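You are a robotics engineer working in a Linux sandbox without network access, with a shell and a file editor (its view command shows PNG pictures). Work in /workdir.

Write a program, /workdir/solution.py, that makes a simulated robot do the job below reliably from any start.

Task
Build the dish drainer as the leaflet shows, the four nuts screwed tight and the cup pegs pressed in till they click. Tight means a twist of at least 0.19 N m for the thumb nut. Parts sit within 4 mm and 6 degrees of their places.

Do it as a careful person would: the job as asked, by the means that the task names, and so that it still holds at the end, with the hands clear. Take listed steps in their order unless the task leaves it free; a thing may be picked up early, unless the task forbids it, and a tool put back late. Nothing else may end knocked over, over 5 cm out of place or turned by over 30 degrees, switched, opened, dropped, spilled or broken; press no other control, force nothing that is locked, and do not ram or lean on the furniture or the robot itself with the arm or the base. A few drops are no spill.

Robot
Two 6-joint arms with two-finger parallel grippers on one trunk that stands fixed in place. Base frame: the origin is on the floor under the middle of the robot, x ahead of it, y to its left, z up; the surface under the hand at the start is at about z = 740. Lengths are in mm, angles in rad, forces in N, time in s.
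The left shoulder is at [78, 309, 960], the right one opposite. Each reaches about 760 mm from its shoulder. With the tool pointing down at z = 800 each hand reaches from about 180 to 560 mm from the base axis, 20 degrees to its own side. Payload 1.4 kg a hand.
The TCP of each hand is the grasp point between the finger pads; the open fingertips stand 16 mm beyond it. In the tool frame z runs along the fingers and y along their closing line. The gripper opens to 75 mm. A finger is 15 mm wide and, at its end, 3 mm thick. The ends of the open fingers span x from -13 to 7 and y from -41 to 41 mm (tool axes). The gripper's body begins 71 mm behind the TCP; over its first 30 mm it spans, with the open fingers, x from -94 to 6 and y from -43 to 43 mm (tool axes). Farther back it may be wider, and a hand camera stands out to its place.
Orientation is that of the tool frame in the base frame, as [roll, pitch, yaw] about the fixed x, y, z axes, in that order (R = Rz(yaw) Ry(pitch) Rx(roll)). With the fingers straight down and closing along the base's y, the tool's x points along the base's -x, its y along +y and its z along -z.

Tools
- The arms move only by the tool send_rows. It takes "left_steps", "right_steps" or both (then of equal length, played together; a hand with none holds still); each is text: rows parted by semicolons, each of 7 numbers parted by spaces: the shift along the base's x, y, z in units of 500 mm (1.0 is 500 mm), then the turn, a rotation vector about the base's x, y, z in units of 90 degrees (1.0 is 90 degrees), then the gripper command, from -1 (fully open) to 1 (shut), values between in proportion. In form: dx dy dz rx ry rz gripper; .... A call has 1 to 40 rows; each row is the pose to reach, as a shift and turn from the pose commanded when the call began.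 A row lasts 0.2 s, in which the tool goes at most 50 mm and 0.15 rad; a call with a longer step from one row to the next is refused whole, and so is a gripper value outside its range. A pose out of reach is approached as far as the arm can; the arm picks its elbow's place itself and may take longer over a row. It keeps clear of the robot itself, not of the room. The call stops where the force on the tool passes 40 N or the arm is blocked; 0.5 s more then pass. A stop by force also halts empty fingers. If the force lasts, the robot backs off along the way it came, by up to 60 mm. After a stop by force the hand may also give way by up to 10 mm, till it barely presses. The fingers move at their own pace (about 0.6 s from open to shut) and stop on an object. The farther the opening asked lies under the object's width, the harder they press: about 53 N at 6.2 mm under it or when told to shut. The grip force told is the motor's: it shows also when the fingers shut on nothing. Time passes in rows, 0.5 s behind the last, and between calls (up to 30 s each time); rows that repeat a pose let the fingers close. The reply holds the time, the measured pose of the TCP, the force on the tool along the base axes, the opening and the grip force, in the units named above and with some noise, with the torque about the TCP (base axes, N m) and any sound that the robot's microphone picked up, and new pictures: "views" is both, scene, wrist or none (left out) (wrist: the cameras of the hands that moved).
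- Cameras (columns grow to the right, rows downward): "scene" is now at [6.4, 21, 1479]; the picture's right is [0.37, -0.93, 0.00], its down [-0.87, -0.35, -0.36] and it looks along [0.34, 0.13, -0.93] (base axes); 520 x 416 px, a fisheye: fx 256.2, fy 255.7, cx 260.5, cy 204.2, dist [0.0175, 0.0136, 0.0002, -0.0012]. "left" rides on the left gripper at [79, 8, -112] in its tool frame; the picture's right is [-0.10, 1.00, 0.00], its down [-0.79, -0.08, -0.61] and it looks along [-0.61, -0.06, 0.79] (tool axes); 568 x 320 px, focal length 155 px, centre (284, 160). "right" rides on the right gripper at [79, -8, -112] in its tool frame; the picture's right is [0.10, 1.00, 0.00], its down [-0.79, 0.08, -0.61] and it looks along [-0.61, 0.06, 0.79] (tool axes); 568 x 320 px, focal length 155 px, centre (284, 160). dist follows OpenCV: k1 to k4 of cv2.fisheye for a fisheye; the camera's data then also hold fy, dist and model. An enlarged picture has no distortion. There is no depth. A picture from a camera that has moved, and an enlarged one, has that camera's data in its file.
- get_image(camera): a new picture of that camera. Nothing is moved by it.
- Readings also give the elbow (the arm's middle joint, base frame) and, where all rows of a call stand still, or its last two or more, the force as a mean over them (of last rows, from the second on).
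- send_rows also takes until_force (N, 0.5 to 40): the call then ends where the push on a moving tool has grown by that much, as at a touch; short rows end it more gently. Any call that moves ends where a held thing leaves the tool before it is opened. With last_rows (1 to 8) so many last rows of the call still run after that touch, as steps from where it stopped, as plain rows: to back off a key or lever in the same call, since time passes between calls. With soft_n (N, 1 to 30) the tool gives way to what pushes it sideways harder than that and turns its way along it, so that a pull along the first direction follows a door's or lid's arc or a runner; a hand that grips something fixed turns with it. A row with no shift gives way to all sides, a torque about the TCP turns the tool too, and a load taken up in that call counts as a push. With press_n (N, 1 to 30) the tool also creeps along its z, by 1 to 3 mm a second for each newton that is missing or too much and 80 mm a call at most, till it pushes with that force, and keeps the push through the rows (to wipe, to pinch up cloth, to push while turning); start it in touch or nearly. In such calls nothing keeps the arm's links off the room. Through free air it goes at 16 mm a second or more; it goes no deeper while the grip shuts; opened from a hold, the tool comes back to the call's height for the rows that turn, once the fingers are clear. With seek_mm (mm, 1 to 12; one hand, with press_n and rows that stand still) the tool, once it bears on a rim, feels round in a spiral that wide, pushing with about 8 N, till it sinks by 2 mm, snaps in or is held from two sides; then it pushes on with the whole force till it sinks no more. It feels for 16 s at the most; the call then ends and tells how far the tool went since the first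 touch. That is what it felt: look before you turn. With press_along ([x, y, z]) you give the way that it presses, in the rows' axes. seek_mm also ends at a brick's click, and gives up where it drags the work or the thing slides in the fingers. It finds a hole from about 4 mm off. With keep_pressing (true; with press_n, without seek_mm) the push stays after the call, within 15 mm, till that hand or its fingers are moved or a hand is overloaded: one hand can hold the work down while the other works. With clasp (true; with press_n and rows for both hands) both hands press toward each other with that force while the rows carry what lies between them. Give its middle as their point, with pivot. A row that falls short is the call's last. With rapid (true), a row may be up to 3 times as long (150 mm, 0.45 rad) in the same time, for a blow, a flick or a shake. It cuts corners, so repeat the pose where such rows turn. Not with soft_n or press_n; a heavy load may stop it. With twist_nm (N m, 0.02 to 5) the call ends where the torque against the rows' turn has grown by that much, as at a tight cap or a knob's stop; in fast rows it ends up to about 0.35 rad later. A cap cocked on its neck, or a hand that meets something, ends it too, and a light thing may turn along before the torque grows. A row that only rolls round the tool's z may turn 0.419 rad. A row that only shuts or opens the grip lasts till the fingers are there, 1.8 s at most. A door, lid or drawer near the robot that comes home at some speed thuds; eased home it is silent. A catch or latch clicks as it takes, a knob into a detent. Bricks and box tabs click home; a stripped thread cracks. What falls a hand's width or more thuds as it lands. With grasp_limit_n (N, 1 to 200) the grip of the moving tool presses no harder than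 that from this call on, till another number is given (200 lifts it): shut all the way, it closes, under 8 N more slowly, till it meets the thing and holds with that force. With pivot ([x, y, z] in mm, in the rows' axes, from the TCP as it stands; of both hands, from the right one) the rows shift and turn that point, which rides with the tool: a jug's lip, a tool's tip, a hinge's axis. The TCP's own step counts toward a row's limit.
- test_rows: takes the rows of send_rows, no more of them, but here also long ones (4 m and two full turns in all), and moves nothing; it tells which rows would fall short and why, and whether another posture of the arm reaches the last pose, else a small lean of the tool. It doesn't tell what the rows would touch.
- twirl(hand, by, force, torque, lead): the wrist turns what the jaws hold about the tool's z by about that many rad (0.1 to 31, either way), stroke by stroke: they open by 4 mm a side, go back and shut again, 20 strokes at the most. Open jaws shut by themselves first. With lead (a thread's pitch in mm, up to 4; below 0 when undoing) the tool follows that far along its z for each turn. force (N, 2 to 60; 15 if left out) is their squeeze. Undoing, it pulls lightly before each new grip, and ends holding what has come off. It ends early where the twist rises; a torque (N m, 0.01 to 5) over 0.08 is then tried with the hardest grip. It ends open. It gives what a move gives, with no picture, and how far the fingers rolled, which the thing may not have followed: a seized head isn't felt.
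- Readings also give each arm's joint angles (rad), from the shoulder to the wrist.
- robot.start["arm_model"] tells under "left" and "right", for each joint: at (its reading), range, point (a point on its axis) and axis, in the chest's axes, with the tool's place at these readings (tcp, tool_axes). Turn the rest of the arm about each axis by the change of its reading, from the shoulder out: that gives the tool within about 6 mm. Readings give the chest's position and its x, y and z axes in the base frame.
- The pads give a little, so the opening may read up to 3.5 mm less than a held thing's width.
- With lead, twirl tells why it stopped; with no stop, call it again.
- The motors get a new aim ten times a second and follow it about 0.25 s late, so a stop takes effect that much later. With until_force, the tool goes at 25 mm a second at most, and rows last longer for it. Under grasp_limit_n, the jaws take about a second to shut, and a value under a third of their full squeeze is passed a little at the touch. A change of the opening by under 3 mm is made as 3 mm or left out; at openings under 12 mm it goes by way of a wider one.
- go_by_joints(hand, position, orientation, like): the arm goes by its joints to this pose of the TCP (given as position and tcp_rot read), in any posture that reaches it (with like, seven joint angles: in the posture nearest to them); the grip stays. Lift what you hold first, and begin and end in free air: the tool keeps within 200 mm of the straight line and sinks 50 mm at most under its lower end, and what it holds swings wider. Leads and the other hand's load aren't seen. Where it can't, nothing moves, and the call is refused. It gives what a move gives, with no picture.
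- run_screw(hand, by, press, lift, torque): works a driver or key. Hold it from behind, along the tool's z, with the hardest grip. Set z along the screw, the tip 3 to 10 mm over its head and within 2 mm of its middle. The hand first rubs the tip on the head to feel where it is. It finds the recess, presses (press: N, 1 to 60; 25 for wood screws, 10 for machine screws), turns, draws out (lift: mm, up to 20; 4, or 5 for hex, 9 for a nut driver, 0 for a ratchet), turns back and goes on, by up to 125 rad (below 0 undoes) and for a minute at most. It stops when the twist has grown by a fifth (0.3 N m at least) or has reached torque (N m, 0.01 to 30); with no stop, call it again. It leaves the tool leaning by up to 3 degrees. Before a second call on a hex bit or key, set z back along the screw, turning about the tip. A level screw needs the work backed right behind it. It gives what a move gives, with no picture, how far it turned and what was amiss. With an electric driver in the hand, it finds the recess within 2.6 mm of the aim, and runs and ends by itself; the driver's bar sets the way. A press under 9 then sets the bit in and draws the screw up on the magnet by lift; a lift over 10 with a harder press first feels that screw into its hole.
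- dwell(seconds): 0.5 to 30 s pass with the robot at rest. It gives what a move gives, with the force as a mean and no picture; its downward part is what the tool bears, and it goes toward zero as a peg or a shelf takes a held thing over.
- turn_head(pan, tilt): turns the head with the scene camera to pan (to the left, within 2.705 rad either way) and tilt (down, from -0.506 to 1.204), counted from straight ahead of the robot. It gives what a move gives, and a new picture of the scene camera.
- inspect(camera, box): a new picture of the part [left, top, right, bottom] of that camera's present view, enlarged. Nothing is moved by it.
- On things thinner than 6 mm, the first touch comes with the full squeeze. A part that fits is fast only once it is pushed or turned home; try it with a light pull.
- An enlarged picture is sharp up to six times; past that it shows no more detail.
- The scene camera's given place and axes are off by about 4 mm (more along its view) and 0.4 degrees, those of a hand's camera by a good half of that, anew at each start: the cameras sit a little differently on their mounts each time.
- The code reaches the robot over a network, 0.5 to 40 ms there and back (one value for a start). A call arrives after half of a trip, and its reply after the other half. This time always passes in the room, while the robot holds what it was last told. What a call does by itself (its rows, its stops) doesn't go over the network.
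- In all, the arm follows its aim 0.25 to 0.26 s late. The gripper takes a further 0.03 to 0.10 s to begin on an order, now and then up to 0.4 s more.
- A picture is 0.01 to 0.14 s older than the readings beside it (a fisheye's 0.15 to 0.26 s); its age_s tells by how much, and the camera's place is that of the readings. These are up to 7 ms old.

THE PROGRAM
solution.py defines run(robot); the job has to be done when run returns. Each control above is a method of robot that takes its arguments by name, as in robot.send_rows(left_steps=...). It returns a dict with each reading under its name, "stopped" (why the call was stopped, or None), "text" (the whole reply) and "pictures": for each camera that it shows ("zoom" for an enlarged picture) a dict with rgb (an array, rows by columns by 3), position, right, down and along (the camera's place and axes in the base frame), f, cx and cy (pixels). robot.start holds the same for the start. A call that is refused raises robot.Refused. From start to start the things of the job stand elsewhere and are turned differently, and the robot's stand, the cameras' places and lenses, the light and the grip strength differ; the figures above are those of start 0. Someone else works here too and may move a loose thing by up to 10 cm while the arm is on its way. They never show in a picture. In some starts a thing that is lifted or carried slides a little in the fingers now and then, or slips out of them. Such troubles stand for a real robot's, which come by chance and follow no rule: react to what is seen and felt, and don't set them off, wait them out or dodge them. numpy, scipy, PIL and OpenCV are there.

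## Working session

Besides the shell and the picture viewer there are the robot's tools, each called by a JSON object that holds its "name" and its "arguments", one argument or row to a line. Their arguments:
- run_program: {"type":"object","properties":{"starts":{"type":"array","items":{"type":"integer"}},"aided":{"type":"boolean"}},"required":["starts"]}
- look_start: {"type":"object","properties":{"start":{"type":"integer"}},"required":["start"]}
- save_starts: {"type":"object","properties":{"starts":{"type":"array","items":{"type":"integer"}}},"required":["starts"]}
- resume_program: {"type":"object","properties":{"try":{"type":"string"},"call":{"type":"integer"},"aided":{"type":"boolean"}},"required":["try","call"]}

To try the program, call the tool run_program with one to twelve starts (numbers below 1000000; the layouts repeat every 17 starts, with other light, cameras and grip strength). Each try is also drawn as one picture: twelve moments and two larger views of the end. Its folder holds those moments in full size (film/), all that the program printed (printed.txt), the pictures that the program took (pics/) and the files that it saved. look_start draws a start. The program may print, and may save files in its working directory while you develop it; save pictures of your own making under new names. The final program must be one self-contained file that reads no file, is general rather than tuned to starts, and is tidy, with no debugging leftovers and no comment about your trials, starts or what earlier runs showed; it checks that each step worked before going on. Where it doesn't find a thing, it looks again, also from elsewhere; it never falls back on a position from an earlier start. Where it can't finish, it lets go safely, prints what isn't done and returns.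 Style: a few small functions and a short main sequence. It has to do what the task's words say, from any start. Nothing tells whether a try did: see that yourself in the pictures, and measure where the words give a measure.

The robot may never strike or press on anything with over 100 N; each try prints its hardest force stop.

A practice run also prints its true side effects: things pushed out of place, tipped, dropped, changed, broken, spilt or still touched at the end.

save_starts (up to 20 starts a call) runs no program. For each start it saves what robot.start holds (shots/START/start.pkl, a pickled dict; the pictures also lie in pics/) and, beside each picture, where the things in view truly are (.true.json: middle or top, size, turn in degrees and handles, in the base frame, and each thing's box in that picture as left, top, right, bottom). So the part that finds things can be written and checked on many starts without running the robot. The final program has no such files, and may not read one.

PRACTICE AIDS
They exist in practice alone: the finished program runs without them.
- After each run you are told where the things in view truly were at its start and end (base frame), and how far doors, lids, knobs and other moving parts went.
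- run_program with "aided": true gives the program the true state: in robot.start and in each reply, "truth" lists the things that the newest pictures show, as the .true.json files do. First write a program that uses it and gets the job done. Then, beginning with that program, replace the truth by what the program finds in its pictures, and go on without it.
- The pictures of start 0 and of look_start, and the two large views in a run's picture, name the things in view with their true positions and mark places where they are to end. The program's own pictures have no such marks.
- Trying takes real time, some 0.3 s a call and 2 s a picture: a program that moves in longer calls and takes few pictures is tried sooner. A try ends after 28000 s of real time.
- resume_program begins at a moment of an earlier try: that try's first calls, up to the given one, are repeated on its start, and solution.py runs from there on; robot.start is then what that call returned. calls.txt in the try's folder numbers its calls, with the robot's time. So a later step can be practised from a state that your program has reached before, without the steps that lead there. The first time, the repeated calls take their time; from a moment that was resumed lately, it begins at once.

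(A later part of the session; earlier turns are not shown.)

{"name": "run_program", "arguments": {
  "starts": [34,36,38,39,40,41,42,44,45,47,50,77],
  "aided": true
}}

```text
start 34: the program ran to its end; ended at 1505 s after 782 calls; force stops 0; side effects: drainer nut is still touched; picture: runs/043_start34/film.png
truly, at the start (base frame, mm): drainer base middle [475.0, -50.0, 761.0], turned -90.0 degrees; drainer rail middle [548.0, 179.0, 750.0], turned 0.0 degrees; drainer rail middle [256.0, 239.0, 750.0], turned 91.0 degrees; tall hoop middle [508.0, -307.0, 806.0], turned 0.0 degrees; tall hoop middle [466.0, -307.0, 806.0], turned 0.0 degrees; tall hoop middle [424.0, -307.0, 806.0], turned 0.0 degrees; low hoop middle [382.0, -307.0, 788.0], turned 0.0 degrees; low hoop middle [340.0, -308.0, 788.0], turned 0.0 degrees; low hoop middle [298.0, -308.0, 788.0], turned 0.0 degrees; cutlery pot middle [519.0, -424.0, 780.0], turned -160.0 degrees; pot divider middle [634.0, -321.0, 790.0], turned 112.0 degrees; thumb nut middle [648.0, -67.0, 747.0], turned -29.0 degrees; thumb nut middle [357.0, 166.0, 747.0], turned 50.0 degrees; thumb nut middle [277.0, 22.0, 747.0], turned 33.0 degrees; thumb nut middle [272.0, -152.0, 747.0], turned 106.0 degrees; cup peg middle [407.0, 302.0, 795.0], turned -89.0 degrees
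truly, at the end (base frame, mm): drainer base middle [342.0, -58.0, 761.0], turned -91.0 degrees; drainer rail middle [341.0, -58.0, 759.0], turned -91.0 degrees; drainer rail middle [420.0, -59.0, 759.0], turned 89.0 degrees; tall hoop middle [508.0, -307.0, 806.0], turned 0.0 degrees; tall hoop middle [466.0, -307.0, 806.0], turned 0.0 degrees; tall hoop middle [424.0, -307.0, 806.0], turned 0.0 degrees; low hoop middle [382.0, -307.0, 788.0], turned 0.0 degrees; low hoop middle [340.0, -308.0, 788.0], turned 0.0 degrees; low hoop middle [298.0, -308.0, 788.0], turned 0.0 degrees; cutlery pot middle [519.0, -424.0, 780.0], turned -160.0 degrees; pot divider middle [634.0, -321.0, 790.0], turned 112.0 degrees; thumb nut middle [648.0, -67.0, 747.0], turned -29.0 degrees; thumb nut middle [107.0, -539.0, 1007.0], turned -71.0 degrees; thumb nut middle [422.0, 66.0, 776.0], turned 6.0 degrees; thumb nut middle [342.0, 67.0, 776.0], turned -45.0 degrees; cup peg middle [407.0, 302.0, 795.0], turned -89.0 degrees
Setback: the nut or its place is not to be seen
Setback: the nut or its place is not to be seen
Setback: the nut or its place is not to be seen
Setback: the nut or its place is not to be seen
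Setback: the nut or its place is not to be seen
Not done: nut not built in, nut not built in, tall hoop not built in, tall hoop not built in, tall hoop not built in, low hoop not built in, low hoop not built in, low hoop not built in, peg not built in, peg not built in, peg not built in, pot not built in, divider not built in
real time 711

start 36: the program ran to its end; ended at 2974 s after 1339 calls; force stops 0; side effects: none; picture: runs/043_start36/film.png
truly, at the start (base frame, mm): drainer base middle [552.0, 50.0, 761.0], turned -92.0 degrees; drainer rail middle [482.0, 238.0, 750.0], turned 0.0 degrees; drainer rail middle [561.0, 310.0, 750.0], turned 4.0 degrees; tall hoop middle [590.0, -221.0, 806.0], turned -2.0 degrees; tall hoop middle [548.0, -220.0, 806.0], turned -2.0 degrees; tall hoop middle [506.0, -218.0, 806.0], turned -2.0 degrees; low hoop middle [464.0, -217.0, 788.0], turned -2.0 degrees; low hoop middle [422.0, -216.0, 788.0], turned -2.0 degrees; low hoop middle [380.0, -215.0, 788.0], turned -2.0 degrees; cutlery pot middle [541.0, -378.0, 780.0], turned -54.0 degrees; pot divider middle [350.0, -358.0, 790.0], turned 76.0 degrees; thumb nut middle [415.0, 391.0, 747.0], turned -15.0 degrees; thumb nut middle [391.0, 126.0, 747.0], turned -94.0 degrees; thumb nut middle [333.0, -98.0, 747.0], turned 57.0 degrees; thumb nut middle [321.0, -275.0, 747.0], turned -46.0 degrees; cup peg middle [488.0, 409.0, 795.0], turned -96.0 degrees
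truly, at the end (base frame, mm): drainer base middle [400.0, 9.0, 761.0], turned -98.0 degrees; drainer rail middle [398.0, 9.0, 759.0], turned -98.0 degrees; drainer rail middle [477.0, -1.0, 759.0], turned -98.0 degrees; tall hoop middle [592.0, -223.0, 779.0], turned 15.0 degrees; tall hoop middle [445.0, 58.0, 810.0], turned -98.0 degrees; tall hoop middle [449.0, 88.0, 810.0], turned -98.0 degrees; low hoop middle [463.0, -218.0, 788.0], turned -2.0 degrees; low hoop middle [421.0, -217.0, 788.0], turned -2.0 degrees; low hoop middle [379.0, -215.0, 789.0], turned -2.0 degrees; cutlery pot middle [541.0, -378.0, 780.0], turned -54.0 degrees; pot divider middle [350.0, -358.0, 790.0], turned 76.0 degrees; thumb nut middle [494.0, 123.0, 776.0], turned -36.0 degrees; thumb nut middle [415.0, 133.0, 776.0], turned 145.0 degrees; thumb nut middle [461.0, -125.0, 776.0], turned 110.0 degrees; thumb nut middle [381.0, -114.0, 776.0], turned 176.0 degrees; cup peg middle [488.0, 409.0, 795.0], turned -96.0 degrees
Setback: the tall hoop is not in the right hand
Setback: no tall hoop is to be found
Setback: no tall hoop is to be found
Setback: the tall hoop is not in the right hand
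Setback: no tall hoop is to be found
Not done: tall hoop not built in, low hoop not built in, low hoop not built in, low hoop not built in, peg not built in, peg not built in, peg not built in, pot not built in, divider not built in
real time 1257

start 38: the program ran to its end; ended at 3317 s after 1468 calls; force stops 0; side effects: none; picture: runs/043_start38/film.png
truly, at the start (base frame, mm): drainer base middle [530.0, 57.0, 761.0], turned -83.0 degrees; drainer rail middle [457.0, 253.0, 750.0], turned 1.0 degrees; drainer rail middle [447.0, 299.0, 750.0], turned 0.0 degrees; tall hoop middle [532.0, -188.0, 806.0], turned -2.0 degrees; tall hoop middle [490.0, -187.0, 806.0], turned -2.0 degrees; tall hoop middle [448.0, -185.0, 806.0], turned -2.0 degrees; low hoop middle [406.0, -183.0, 788.0], turned -2.0 degrees; low hoop middle [364.0, -182.0, 788.0], turned -2.0 degrees; low hoop middle [322.0, -180.0, 788.0], turned -2.0 degrees; cutlery pot middle [495.0, -355.0, 780.0], turned 41.0 degrees; pot divider middle [374.0, -371.0, 790.0], turned -137.0 degrees; thumb nut middle [259.0, 305.0, 747.0], turned -92.0 degrees; thumb nut middle [275.0, 41.0, 747.0], turned 164.0 degrees; thumb nut middle [364.0, 155.0, 747.0], turned -48.0 degrees; thumb nut middle [332.0, 67.0, 747.0], turned -55.0 degrees; cup peg middle [355.0, 377.0, 795.0], turned -59.0 degrees
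truly, at the end (base frame, mm): drainer base middle [351.0, 45.0, 761.0], turned -86.0 degrees; drainer rail middle [429.0, 51.0, 759.0], turned -86.0 degrees; drainer rail middle [349.0, 44.0, 759.0], turned -86.0 degrees; tall hoop middle [530.0, -189.0, 806.0], turned -2.0 degrees; tall hoop middle [385.0, 100.0, 810.0], turned -86.0 degrees; tall hoop middle [382.0, 135.0, 810.0], turned -86.0 degrees; low hoop middle [406.0, -184.0, 788.0], turned -2.0 degrees; low hoop middle [364.0, -182.0, 788.0], turned -2.0 degrees; low hoop middle [322.0, -180.0, 788.0], turned -2.0 degrees; cutlery pot middle [495.0, -355.0, 780.0], turned 41.0 degrees; pot divider middle [374.0, -371.0, 790.0], turned -137.0 degrees; thumb nut middle [420.0, 175.0, 776.0], turned 144.0 degrees; thumb nut middle [358.0, -80.0, 776.0], turned -25.0 degrees; thumb nut middle [340.0, 169.0, 776.0], turned -172.0 degrees; thumb nut middle [438.0, -74.0, 776.0], turned 11.0 degrees; cup peg middle [355.0, 377.0, 795.0], turned -59.0 degrees
Setback: the tall hoop is not in the right hand
Setback: no tall hoop is to be found
Setback: no tall hoop is to be found
Setback: no tall hoop is to be found
Setback: no tall hoop is to be found
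Not done: tall hoop not built in, low hoop not built in, low hoop not built in, low hoop not built in, peg not built in, peg not built in, peg not built in, pot not built in, divider not built in
real time 1407

start 39: the program ran to its end; ended at 2803 s after 1453 calls; force stops 0; side effects: none; picture: runs/043_start39/film.png
truly, at the start (base frame, mm): drainer base middle [529.0, 60.0, 761.0], turned -89.0 degrees; drainer rail middle [492.0, 257.0, 750.0], turned -1.0 degrees; drainer rail middle [665.0, 315.0, 750.0], turned 173.0 degrees; tall hoop middle [585.0, -195.0, 806.0], turned 0.0 degrees; tall hoop middle [543.0, -195.0, 806.0], turned 0.0 degrees; tall hoop middle [501.0, -195.0, 806.0], turned 0.0 degrees; low hoop middle [459.0, -195.0, 788.0], turned 0.0 degrees; low hoop middle [417.0, -195.0, 788.0], turned 0.0 degrees; low hoop middle [375.0, -195.0, 788.0], turned 0.0 degrees; cutlery pot middle [503.0, -333.0, 780.0], turned 152.0 degrees; pot divider middle [393.0, -315.0, 790.0], turned 2.0 degrees; thumb nut middle [321.0, 359.0, 747.0], turned 48.0 degrees; thumb nut middle [312.0, 275.0, 747.0], turned -56.0 degrees; thumb nut middle [433.0, 320.0, 747.0], turned 151.0 degrees; thumb nut middle [352.0, -38.0, 747.0], turned 136.0 degrees; cup peg middle [437.0, 437.0, 795.0], turned -93.0 degrees
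truly, at the end (base frame, mm): drainer base middle [364.0, 17.0, 761.0], turned -93.0 degrees; drainer rail middle [442.0, 12.0, 759.0], turned -93.0 degrees; drainer rail middle [362.0, 16.0, 759.0], turned 86.0 degrees; tall hoop middle [402.0, 29.0, 810.0], turned -93.0 degrees; tall hoop middle [405.0, 68.0, 810.0], turned -93.0 degrees; tall hoop middle [407.0, 99.0, 810.0], turned -93.0 degrees; low hoop middle [362.0, -207.0, 788.0], turned -9.0 degrees; low hoop middle [321.0, -200.0, 788.0], turned -9.0 degrees; low hoop middle [279.0, -193.0, 788.0], turned -9.0 degrees; cutlery pot middle [503.0, -333.0, 780.0], turned 152.0 degrees; pot divider middle [393.0, -315.0, 790.0], turned 2.0 degrees; thumb nut middle [370.0, 142.0, 776.0], turned -94.0 degrees; thumb nut middle [449.0, 137.0, 776.0], turned -165.0 degrees; thumb nut middle [434.0, -113.0, 776.0], turned 150.0 degrees; thumb nut middle [355.0, -108.0, 776.0], turned 177.0 degrees; cup peg middle [437.0, 437.0, 795.0], turned -93.0 degrees
Setback: the nut does not go into its place
Setback: the tall hoop is not in the right hand
Setback: no hand can bring a low hoop to its place
Setback: no hand can bring a low hoop to its place
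Setback: no hand can bring a low hoop to its place
Setback: no hand can bring a low hoop to its place
Setback: no hand can bring a low hoop to its place
Not done: low hoop not built in, low hoop not built in, low hoop not built in, peg not built in, peg not built in, peg not built in, pot not built in, divider not built in
real time 1374

start 40: the program ran to its end; ended at 2741 s after 1428 calls; force stops 0; side effects: drainer tray is still touched; picture: runs/043_start40/film.png
truly, at the start (base frame, mm): drainer base middle [506.0, 8.0, 761.0], turned 83.0 degrees; drainer rail middle [483.0, 211.0, 750.0], turned -1.0 degrees; drainer rail middle [471.0, 264.0, 750.0], turned -1.0 degrees; tall hoop middle [488.0, -247.0, 806.0], turned 5.0 degrees; tall hoop middle [446.0, -251.0, 806.0], turned 5.0 degrees; tall hoop middle [404.0, -255.0, 806.0], turned 5.0 degrees; low hoop middle [363.0, -258.0, 788.0], turned 5.0 degrees; low hoop middle [321.0, -262.0, 788.0], turned 5.0 degrees; low hoop middle [279.0, -266.0, 788.0], turned 5.0 degrees; cutlery pot middle [661.0, -257.0, 780.0], turned 179.0 degrees; pot divider middle [577.0, -294.0, 790.0], turned 172.0 degrees; thumb nut middle [285.0, 219.0, 747.0], turned -41.0 degrees; thumb nut middle [335.0, 151.0, 747.0], turned 7.0 degrees; thumb nut middle [340.0, 92.0, 747.0], turned 173.0 degrees; thumb nut middle [275.0, 53.0, 747.0], turned 79.0 degrees; cup peg middle [285.0, 344.0, 795.0], turned -73.0 degrees
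truly, at the end (base frame, mm): drainer base middle [370.0, -7.0, 761.0], turned 78.0 degrees; drainer rail middle [372.0, -7.0, 759.0], turned -102.0 degrees; drainer rail middle [293.0, 9.0, 759.0], turned -102.0 degrees; tall hoop middle [316.0, -79.0, 810.0], turned 78.0 degrees; tall hoop middle [321.0, -52.0, 810.0], turned -102.0 degrees; tall hoop middle [330.0, -12.0, 810.0], turned -102.0 degrees; low hoop middle [363.0, -258.0, 788.0], turned 5.0 degrees; low hoop middle [343.0, 49.0, 792.0], turned -102.0 degrees; low hoop middle [350.0, 82.0, 792.0], turned -102.0 degrees; cutlery pot middle [661.0, -257.0, 780.0], turned 179.0 degrees; pot divider middle [577.0, -294.0, 790.0], turned 172.0 degrees; thumb nut middle [268.0, -114.0, 776.0], turned -37.0 degrees; thumb nut middle [397.0, 115.0, 776.0], turned -40.0 degrees; thumb nut middle [318.0, 131.0, 776.0], turned 157.0 degrees; cup peg middle [285.0, 344.0, 795.0], turned -73.0 degrees; cup peg middle [337.0, 360.0, 795.0], turned -73.0 degrees
Setback: the hoop holder is not where it was
Setback: a move was refused: row 1 steps farther than a row can; nothing moved
Setback: a move was refused: row 1 steps farther than a row can; nothing moved
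Setback: a move was refused: row 1 steps farther than a row can; nothing moved
Setback: a move was refused: row 1 steps farther than a row can; nothing moved
Setback: a move was refused: row 1 steps farther than a row can; nothing moved
Not done: low hoop not built in, peg not built in, peg not built in, peg not built in, pot not built in, divider not built in
real time 1323

start 41: the program ran to its end; ended at 375 s after 302 calls; force stops 0; side effects: drainer rail is still touched; picture: runs/043_start41/film.png
truly, at the start (base frame, mm): drainer base middle [454.0, -39.0, 761.0], turned -90.0 degrees; drainer rail middle [496.0, 149.0, 750.0], turned 2.0 degrees; drainer rail middle [435.0, 206.0, 750.0], turned 0.0 degrees; tall hoop middle [510.0, -281.0, 806.0], turned -2.0 degrees; tall hoop middle [468.0, -280.0, 806.0], turned -2.0 degrees; tall hoop middle [426.0, -279.0, 806.0], turned -2.0 degrees; low hoop middle [385.0, -278.0, 788.0], turned -2.0 degrees; low hoop middle [343.0, -276.0, 788.0], turned -2.0 degrees; low hoop middle [301.0, -275.0, 788.0], turned -2.0 degrees; cutlery pot middle [512.0, -418.0, 780.0], turned 32.0 degrees; pot divider middle [218.0, -196.0, 790.0], turned -175.0 degrees; thumb nut middle [298.0, 72.0, 747.0], turned 105.0 degrees; thumb nut middle [271.0, -72.0, 747.0], turned -85.0 degrees; thumb nut middle [229.0, 269.0, 747.0], turned 7.0 degrees; thumb nut middle [256.0, 124.0, 747.0], turned 68.0 degrees; cup peg middle [338.0, 326.0, 795.0], turned -111.0 degrees
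truly, at the end (base frame, mm): drainer base middle [366.0, -53.0, 761.0], turned -89.0 degrees; drainer rail middle [118.0, 539.0, 1023.0], turned 78.0 degrees; drainer rail middle [435.0, 206.0, 750.0], turned 0.0 degrees; tall hoop middle [510.0, -281.0, 806.0], turned -2.0 degrees; tall hoop middle [468.0, -280.0, 806.0], turned -2.0 degrees; tall hoop middle [426.0, -279.0, 806.0], turned -2.0 degrees; low hoop middle [385.0, -278.0, 788.0], turned -2.0 degrees; low hoop middle [343.0, -276.0, 788.0], turned -2.0 degrees; low hoop middle [301.0, -275.0, 788.0], turned -2.0 degrees; cutlery pot middle [512.0, -418.0, 780.0], turned 32.0 degrees; pot divider middle [218.0, -196.0, 790.0], turned -175.0 degrees; thumb nut middle [248.0, 186.0, 747.0], turned 105.0 degrees; thumb nut middle [346.0, -392.0, 747.0], turned 154.0 degrees; thumb nut middle [229.0, 269.0, 747.0], turned 7.0 degrees; thumb nut middle [256.0, 124.0, 747.0], turned 68.0 degrees; cup peg middle [338.0, 326.0, 795.0], turned -111.0 degrees
Setback: the rail or its place is not to be seen
Setback: the left hand finds no free way to [ 438. -156.  807.]
Setback: the left hand finds no free way to [ 438. -156.  807.]
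Setback: the left hand finds no free way to [ 438. -156.  807.]
Setback: the left hand finds no free way to [ 438. -156.  807.]
Not done: rail not built in, rail not built in, nut not built in, nut not built in, nut not built in, nut not built in, tall hoop not built in, tall hoop not built in, tall hoop not built in, low hoop not built in, low hoop not built in, low hoop not built in, peg not built in, peg not built in, peg not built in, pot not built in, divider not built in
real time 206

start 42: the program ran to its end; ended at 3137 s after 1657 calls; force stops 0; side effects: none; picture: runs/043_start42/film.png
truly, at the start (base frame, mm): drainer base middle [489.0, 100.0, 761.0], turned -94.0 degrees; drainer rail middle [453.0, 304.0, 750.0], turned 5.0 degrees; drainer rail middle [445.0, 358.0, 750.0], turned 0.0 degrees; tall hoop middle [580.0, -145.0, 806.0], turned -3.0 degrees; tall hoop middle [538.0, -143.0, 806.0], turned -3.0 degrees; tall hoop middle [496.0, -141.0, 806.0], turned -3.0 degrees; low hoop middle [454.0, -139.0, 788.0], turned -3.0 degrees; low hoop middle [412.0, -137.0, 788.0], turned -3.0 degrees; low hoop middle [370.0, -135.0, 788.0], turned -3.0 degrees; cutlery pot middle [294.0, 2.0, 780.0], turned -145.0 degrees; pot divider middle [420.0, -293.0, 790.0], turned -101.0 degrees; thumb nut middle [265.0, 292.0, 747.0], turned -149.0 degrees; thumb nut middle [285.0, 162.0, 747.0], turned 20.0 degrees; thumb nut middle [330.0, -245.0, 747.0], turned -78.0 degrees; thumb nut middle [293.0, -123.0, 747.0], turned -153.0 degrees; cup peg middle [486.0, 464.0, 795.0], turned -107.0 degrees
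truly, at the end (base frame, mm): drainer base middle [368.0, 82.0, 761.0], turned -99.0 degrees; drainer rail middle [445.0, 71.0, 759.0], turned -98.0 degrees; drainer rail middle [366.0, 83.0, 759.0], turned -99.0 degrees; tall hoop middle [408.0, 97.0, 810.0], turned -99.0 degrees; tall hoop middle [413.0, 127.0, 810.0], turned -98.0 degrees; tall hoop middle [418.0, 164.0, 810.0], turned 81.0 degrees; low hoop middle [393.0, -9.0, 793.0], turned -99.0 degrees; low hoop middle [398.0, 26.0, 792.0], turned -99.0 degrees; low hoop middle [403.0, 60.0, 792.0], turned -98.0 degrees; cutlery pot middle [288.0, -6.0, 789.0], turned -174.0 degrees; pot divider middle [288.0, -7.0, 803.0], turned -98.0 degrees; thumb nut middle [347.0, -41.0, 776.0], turned 4.0 degrees; thumb nut middle [426.0, -53.0, 776.0], turned 20.0 degrees; thumb nut middle [384.0, 206.0, 776.0], turned -100.0 degrees; cup peg middle [300.0, 72.0, 800.0], turned -129.0 degrees; cup peg middle [310.0, 136.0, 799.0], turned -113.0 degrees
Setback: the pot is not where it was
The drainer is built.
real time 1586

start 44: the program ran to its end; ended at 1826 s after 898 calls; force stops 0; side effects: drainer nut is still touched; picture: runs/043_start44/film.png
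truly, at the start (base frame, mm): drainer base middle [535.0, -16.0, 761.0], turned -87.0 degrees; drainer rail middle [535.0, 175.0, 750.0], turned 176.0 degrees; drainer rail middle [479.0, 238.0, 750.0], turned 5.0 degrees; tall hoop middle [533.0, -268.0, 806.0], turned 0.0 degrees; tall hoop middle [491.0, -268.0, 806.0], turned 0.0 degrees; tall hoop middle [449.0, -268.0, 806.0], turned 0.0 degrees; low hoop middle [407.0, -269.0, 788.0], turned 0.0 degrees; low hoop middle [365.0, -269.0, 788.0], turned 0.0 degrees; low hoop middle [323.0, -269.0, 788.0], turned 0.0 degrees; cutlery pot middle [758.0, -314.0, 780.0], turned 88.0 degrees; pot divider middle [374.0, -401.0, 790.0], turned -129.0 degrees; thumb nut middle [353.0, 27.0, 747.0], turned -125.0 degrees; thumb nut middle [333.0, -110.0, 747.0], turned -50.0 degrees; thumb nut middle [354.0, 167.0, 747.0], turned -27.0 degrees; thumb nut middle [635.0, -208.0, 747.0], turned -42.0 degrees; cup peg middle [342.0, 369.0, 795.0], turned -108.0 degrees
truly, at the end (base frame, mm): drainer base middle [406.0, -4.0, 761.0], turned -90.0 degrees; drainer rail middle [484.0, -4.0, 759.0], turned 91.0 degrees; drainer rail middle [404.0, -4.0, 759.0], turned -90.0 degrees; tall hoop middle [533.0, -268.0, 806.0], turned 0.0 degrees; tall hoop middle [491.0, -268.0, 806.0], turned 0.0 degrees; tall hoop middle [449.0, -268.0, 806.0], turned 0.0 degrees; low hoop middle [407.0, -269.0, 788.0], turned 0.0 degrees; low hoop middle [365.0, -269.0, 788.0], turned 0.0 degrees; low hoop middle [323.0, -269.0, 788.0], turned 0.0 degrees; cutlery pot middle [758.0, -314.0, 780.0], turned 88.0 degrees; pot divider middle [374.0, -401.0, 790.0], turned -129.0 degrees; thumb nut middle [403.0, 121.0, 776.0], turned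 118.0 degrees; thumb nut middle [485.0, -128.0, 776.0], turned 13.0 degrees; thumb nut middle [483.0, 122.0, 776.0], turned -149.0 degrees; thumb nut middle [113.0, -527.0, 1002.0], turned -95.0 degrees; cup peg middle [342.0, 369.0, 795.0], turned -108.0 degrees
Setback: the nut or its place is not to be seen
Setback: the nut or its place is not to be seen
Setback: the nut or its place is not to be seen
Setback: the nut or its place is not to be seen
Setback: the nut or its place is not to be seen
Not done: nut not built in, tall hoop not built in, tall hoop not built in, tall hoop not built in, low hoop not built in, low hoop not built in, low hoop not built in, peg not built in, peg not built in, peg not built in, pot not built in, divider not built in
real time 914

start 45: the program ran to its end; ended at 2868 s after 1485 calls; force stops 0; side effects: none; picture: runs/043_start45/film.png
truly, at the start (base frame, mm): drainer base middle [464.0, -30.0, 761.0], turned -89.0 degrees; drainer rail middle [439.0, 164.0, 750.0], turned 0.0 degrees; drainer rail middle [417.0, 234.0, 750.0], turned -1.0 degrees; tall hoop middle [633.0, -316.0, 806.0], turned 0.0 degrees; tall hoop middle [591.0, -316.0, 806.0], turned 0.0 degrees; tall hoop middle [549.0, -316.0, 806.0], turned 0.0 degrees; low hoop middle [507.0, -316.0, 788.0], turned 0.0 degrees; low hoop middle [465.0, -316.0, 788.0], turned 0.0 degrees; low hoop middle [423.0, -316.0, 788.0], turned 0.0 degrees; cutlery pot middle [634.0, -116.0, 780.0], turned -95.0 degrees; pot divider middle [342.0, -283.0, 790.0], turned -38.0 degrees; thumb nut middle [315.0, -124.0, 747.0], turned 85.0 degrees; thumb nut middle [268.0, -232.0, 747.0], turned -150.0 degrees; thumb nut middle [283.0, 50.0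, 747.0], turned -124.0 degrees; thumb nut middle [377.0, -410.0, 747.0], turned 116.0 degrees; cup peg middle [432.0, 360.0, 795.0], turned -115.0 degrees
truly, at the end (base frame, mm): drainer base middle [356.0, -15.0, 761.0], turned -93.0 degrees; drainer rail middle [434.0, -19.0, 759.0], turned -93.0 degrees; drainer rail middle [354.0, -15.0, 759.0], turned -93.0 degrees; tall hoop middle [395.0, -2.0, 810.0], turned 87.0 degrees; tall hoop middle [397.0, 34.0, 810.0], turned 87.0 degrees; tall hoop middle [399.0, 69.0, 810.0], turned 87.0 degrees; low hoop middle [393.0, -34.0, 792.0], turned 87.0 degrees; low hoop middle [389.0, -104.0, 792.0], turned 87.0 degrees; low hoop middle [391.0, -68.0, 792.0], turned 87.0 degrees; cutlery pot middle [285.0, -112.0, 789.0], turned -138.0 degrees; pot divider middle [285.0, -112.0, 803.0], turned 87.0 degrees; thumb nut middle [427.0, -144.0, 776.0], turned 58.0 degrees; thumb nut middle [361.0, 110.0, 776.0], turned 51.0 degrees; thumb nut middle [441.0, 105.0, 776.0], turned 127.0 degrees; thumb nut middle [347.0, -140.0, 776.0], turned 148.0 degrees; cup peg middle [296.0, 99.0, 799.0], turned -124.0 degrees
Setback: the hoop holder is not where it was
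The drainer is built.
real time 1362

start 47: the program ran to its end; ended at 3295 s after 1802 calls; force stops 0; side effects: none; picture: runs/043_start47/film.png
truly, at the start (base frame, mm): drainer base middle [441.0, 44.0, 761.0], turned -90.0 degrees; drainer rail middle [377.0, 247.0, 750.0], turned -1.0 degrees; drainer rail middle [339.0, 314.0, 750.0], turned -3.0 degrees; tall hoop middle [537.0, -197.0, 806.0], turned -3.0 degrees; tall hoop middle [495.0, -195.0, 806.0], turned -3.0 degrees; tall hoop middle [453.0, -193.0, 806.0], turned -3.0 degrees; low hoop middle [411.0, -191.0, 788.0], turned -3.0 degrees; low hoop middle [369.0, -190.0, 788.0], turned -3.0 degrees; low hoop middle [327.0, -188.0, 788.0], turned -3.0 degrees; cutlery pot middle [583.0, -338.0, 780.0], turned 149.0 degrees; pot divider middle [303.0, -333.0, 790.0], turned -114.0 degrees; thumb nut middle [316.0, 419.0, 747.0], turned 18.0 degrees; thumb nut middle [240.0, -199.0, 747.0], turned 89.0 degrees; thumb nut middle [207.0, -314.0, 747.0], turned 49.0 degrees; thumb nut middle [228.0, -122.0, 747.0], turned -130.0 degrees; cup peg middle [415.0, 404.0, 795.0], turned -95.0 degrees
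truly, at the end (base frame, mm): drainer base middle [341.0, 78.0, 761.0], turned -95.0 degrees; drainer rail middle [419.0, 70.0, 759.0], turned -95.0 degrees; drainer rail middle [340.0, 77.0, 759.0], turned -95.0 degrees; tall hoop middle [381.0, 94.0, 810.0], turned -95.0 degrees; tall hoop middle [384.0, 128.0, 810.0], turned -95.0 degrees; tall hoop middle [386.0, 155.0, 810.0], turned -95.0 degrees; low hoop middle [372.0, -13.0, 792.0], turned -95.0 degrees; low hoop middle [379.0, 59.0, 792.0], turned 85.0 degrees; low hoop middle [375.0, 22.0, 793.0], turned -95.0 degrees; cutlery pot middle [267.0, -16.0, 789.0], turned 39.0 degrees; pot divider middle [267.0, -17.0, 803.0], turned -95.0 degrees; thumb nut middle [431.0, 195.0, 776.0], turned -138.0 degrees; thumb nut middle [408.0, -54.0, 776.0], turned -15.0 degrees; thumb nut middle [351.0, 202.0, 776.0], turned 155.0 degrees; thumb nut middle [328.0, -47.0, 776.0], turned 142.0 degrees; cup peg middle [286.0, 193.0, 799.0], turned -109.0 degrees
Setback: the rail is not where it was
Setback: the pot does not go into its place
The drainer is built.
real time 1768

start 50: the program ran to its end; ended at 3067 s after 1651 calls; force stops 8, the hardest at 52 N; side effects: none; picture: runs/043_start50/film.png
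truly, at the start (base frame, mm): drainer base middle [449.0, -42.0, 761.0], turned -91.0 degrees; drainer rail middle [385.0, 158.0, 750.0], turned 179.0 degrees; drainer rail middle [462.0, 217.0, 750.0], turned -178.0 degrees; tall hoop middle [475.0, -320.0, 806.0], turned -2.0 degrees; tall hoop middle [433.0, -319.0, 806.0], turned -2.0 degrees; tall hoop middle [391.0, -317.0, 806.0], turned -2.0 degrees; low hoop middle [349.0, -316.0, 788.0], turned -2.0 degrees; low hoop middle [307.0, -315.0, 788.0], turned -2.0 degrees; low hoop middle [265.0, -313.0, 788.0], turned -2.0 degrees; cutlery pot middle [251.0, -433.0, 780.0], turned 32.0 degrees; pot divider middle [256.0, -104.0, 790.0], turned 89.0 degrees; thumb nut middle [288.0, -214.0, 747.0], turned -118.0 degrees; thumb nut middle [213.0, -310.0, 747.0], turned 80.0 degrees; thumb nut middle [242.0, 89.0, 747.0], turned -89.0 degrees; thumb nut middle [546.0, -282.0, 747.0], turned 23.0 degrees; cup peg middle [358.0, 299.0, 795.0], turned -72.0 degrees
truly, at the end (base frame, mm): drainer base middle [345.0, -19.0, 761.0], turned -98.0 degrees; drainer rail middle [422.0, -30.0, 759.0], turned 82.0 degrees; drainer rail middle [343.0, -19.0, 759.0], turned 82.0 degrees; tall hoop middle [385.0, -4.0, 810.0], turned -98.0 degrees; tall hoop middle [390.0, 26.0, 810.0], turned -98.0 degrees; tall hoop middle [394.0, 57.0, 810.0], turned -98.0 degrees; low hoop middle [370.0, -111.0, 792.0], turned -98.0 degrees; low hoop middle [375.0, -76.0, 793.0], turned -98.0 degrees; low hoop middle [380.0, -43.0, 792.0], turned -98.0 degrees; cutlery pot middle [265.0, -109.0, 789.0], turned 83.0 degrees; pot divider middle [265.0, -107.0, 803.0], turned 82.0 degrees; thumb nut middle [360.0, 105.0, 776.0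], turned 131.0 degrees; thumb nut middle [326.0, -143.0, 776.0], turned 159.0 degrees; thumb nut middle [439.0, 94.0, 776.0], turned 120.0 degrees; thumb nut middle [405.0, -153.0, 776.0], turned -163.0 degrees; cup peg middle [276.0, -30.0, 799.0], turned 172.0 degrees
Setback: the nut is not in the right hand
Setback: the nut is not in the right hand
Setback: the fingers have missed a nut
The drainer is built.
real time 1466

start 77: the program ran to its end; ended at 1671 s after 743 calls; force stops 0; side effects: none; picture: runs/043_start77/film.png
truly, at the start (base frame, mm): drainer base middle [364.0, 50.0, 761.0], turned -91.0 degrees; drainer rail middle [362.0, 249.0, 750.0], turned 5.0 degrees; drainer rail middle [362.0, 307.0, 750.0], turned 0.0 degrees; tall hoop middle [458.0, -193.0, 806.0], turned -2.0 degrees; tall hoop middle [416.0, -192.0, 806.0], turned -2.0 degrees; tall hoop middle [374.0, -191.0, 806.0], turned -2.0 degrees; low hoop middle [332.0, -189.0, 788.0], turned -2.0 degrees; low hoop middle [290.0, -188.0, 788.0], turned -2.0 degrees; low hoop middle [248.0, -187.0, 788.0], turned -2.0 degrees; cutlery pot middle [452.0, -372.0, 780.0], turned -141.0 degrees; pot divider middle [357.0, -316.0, 790.0], turned 48.0 degrees; thumb nut middle [260.0, 376.0, 747.0], turned -23.0 degrees; thumb nut middle [513.0, -74.0, 747.0], turned 123.0 degrees; thumb nut middle [181.0, -50.0, 747.0], turned 13.0 degrees; thumb nut middle [242.0, -363.0, 747.0], turned 21.0 degrees; cup peg middle [340.0, 385.0, 795.0], turned -77.0 degrees
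truly, at the end (base frame, mm): drainer base middle [366.0, 51.0, 761.0], turned -92.0 degrees; drainer rail middle [443.0, 48.0, 759.0], turned -92.0 degrees; drainer rail middle [364.0, 51.0, 759.0], turned -92.0 degrees; tall hoop middle [458.0, -193.0, 806.0], turned -2.0 degrees; tall hoop middle [416.0, -192.0, 806.0], turned -2.0 degrees; tall hoop middle [374.0, -191.0, 806.0], turned -2.0 degrees; low hoop middle [332.0, -189.0, 788.0], turned -2.0 degrees; low hoop middle [290.0, -188.0, 788.0], turned -2.0 degrees; low hoop middle [248.0, -187.0, 788.0], turned -2.0 degrees; cutlery pot middle [452.0, -372.0, 780.0], turned -141.0 degrees; pot divider middle [357.0, -316.0, 790.0], turned 48.0 degrees; thumb nut middle [449.0, 173.0, 776.0], turned 155.0 degrees; thumb nut middle [359.0, -74.0, 776.0], turned -175.0 degrees; cup peg middle [340.0, 385.0, 795.0], turned -77.0 degrees; cup peg middle [394.0, 398.0, 795.0], turned -77.0 degrees; cup peg middle [447.0, 411.0, 795.0], turned -77.0 degrees
Setback: the nut is not where it was
Setback: a move was refused: row 1 steps farther than a row can; nothing moved
Setback: a move was refused: row 1 steps farther than a row can; nothing moved
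Setback: a move was refused: row 1 steps farther than a row can; nothing moved
Setback: a move was refused: row 1 steps farther than a row can; nothing moved
Setback: a move was refused: row 1 steps farther than a row can; nothing moved
Not done: nut not built in, tall hoop not built in, tall hoop not built in, tall hoop not built in, low hoop not built in, low hoop not built in, low hoop not built in, peg not built in, peg not built in, peg not built in, pot not built in, divider not built in
real time 770
```

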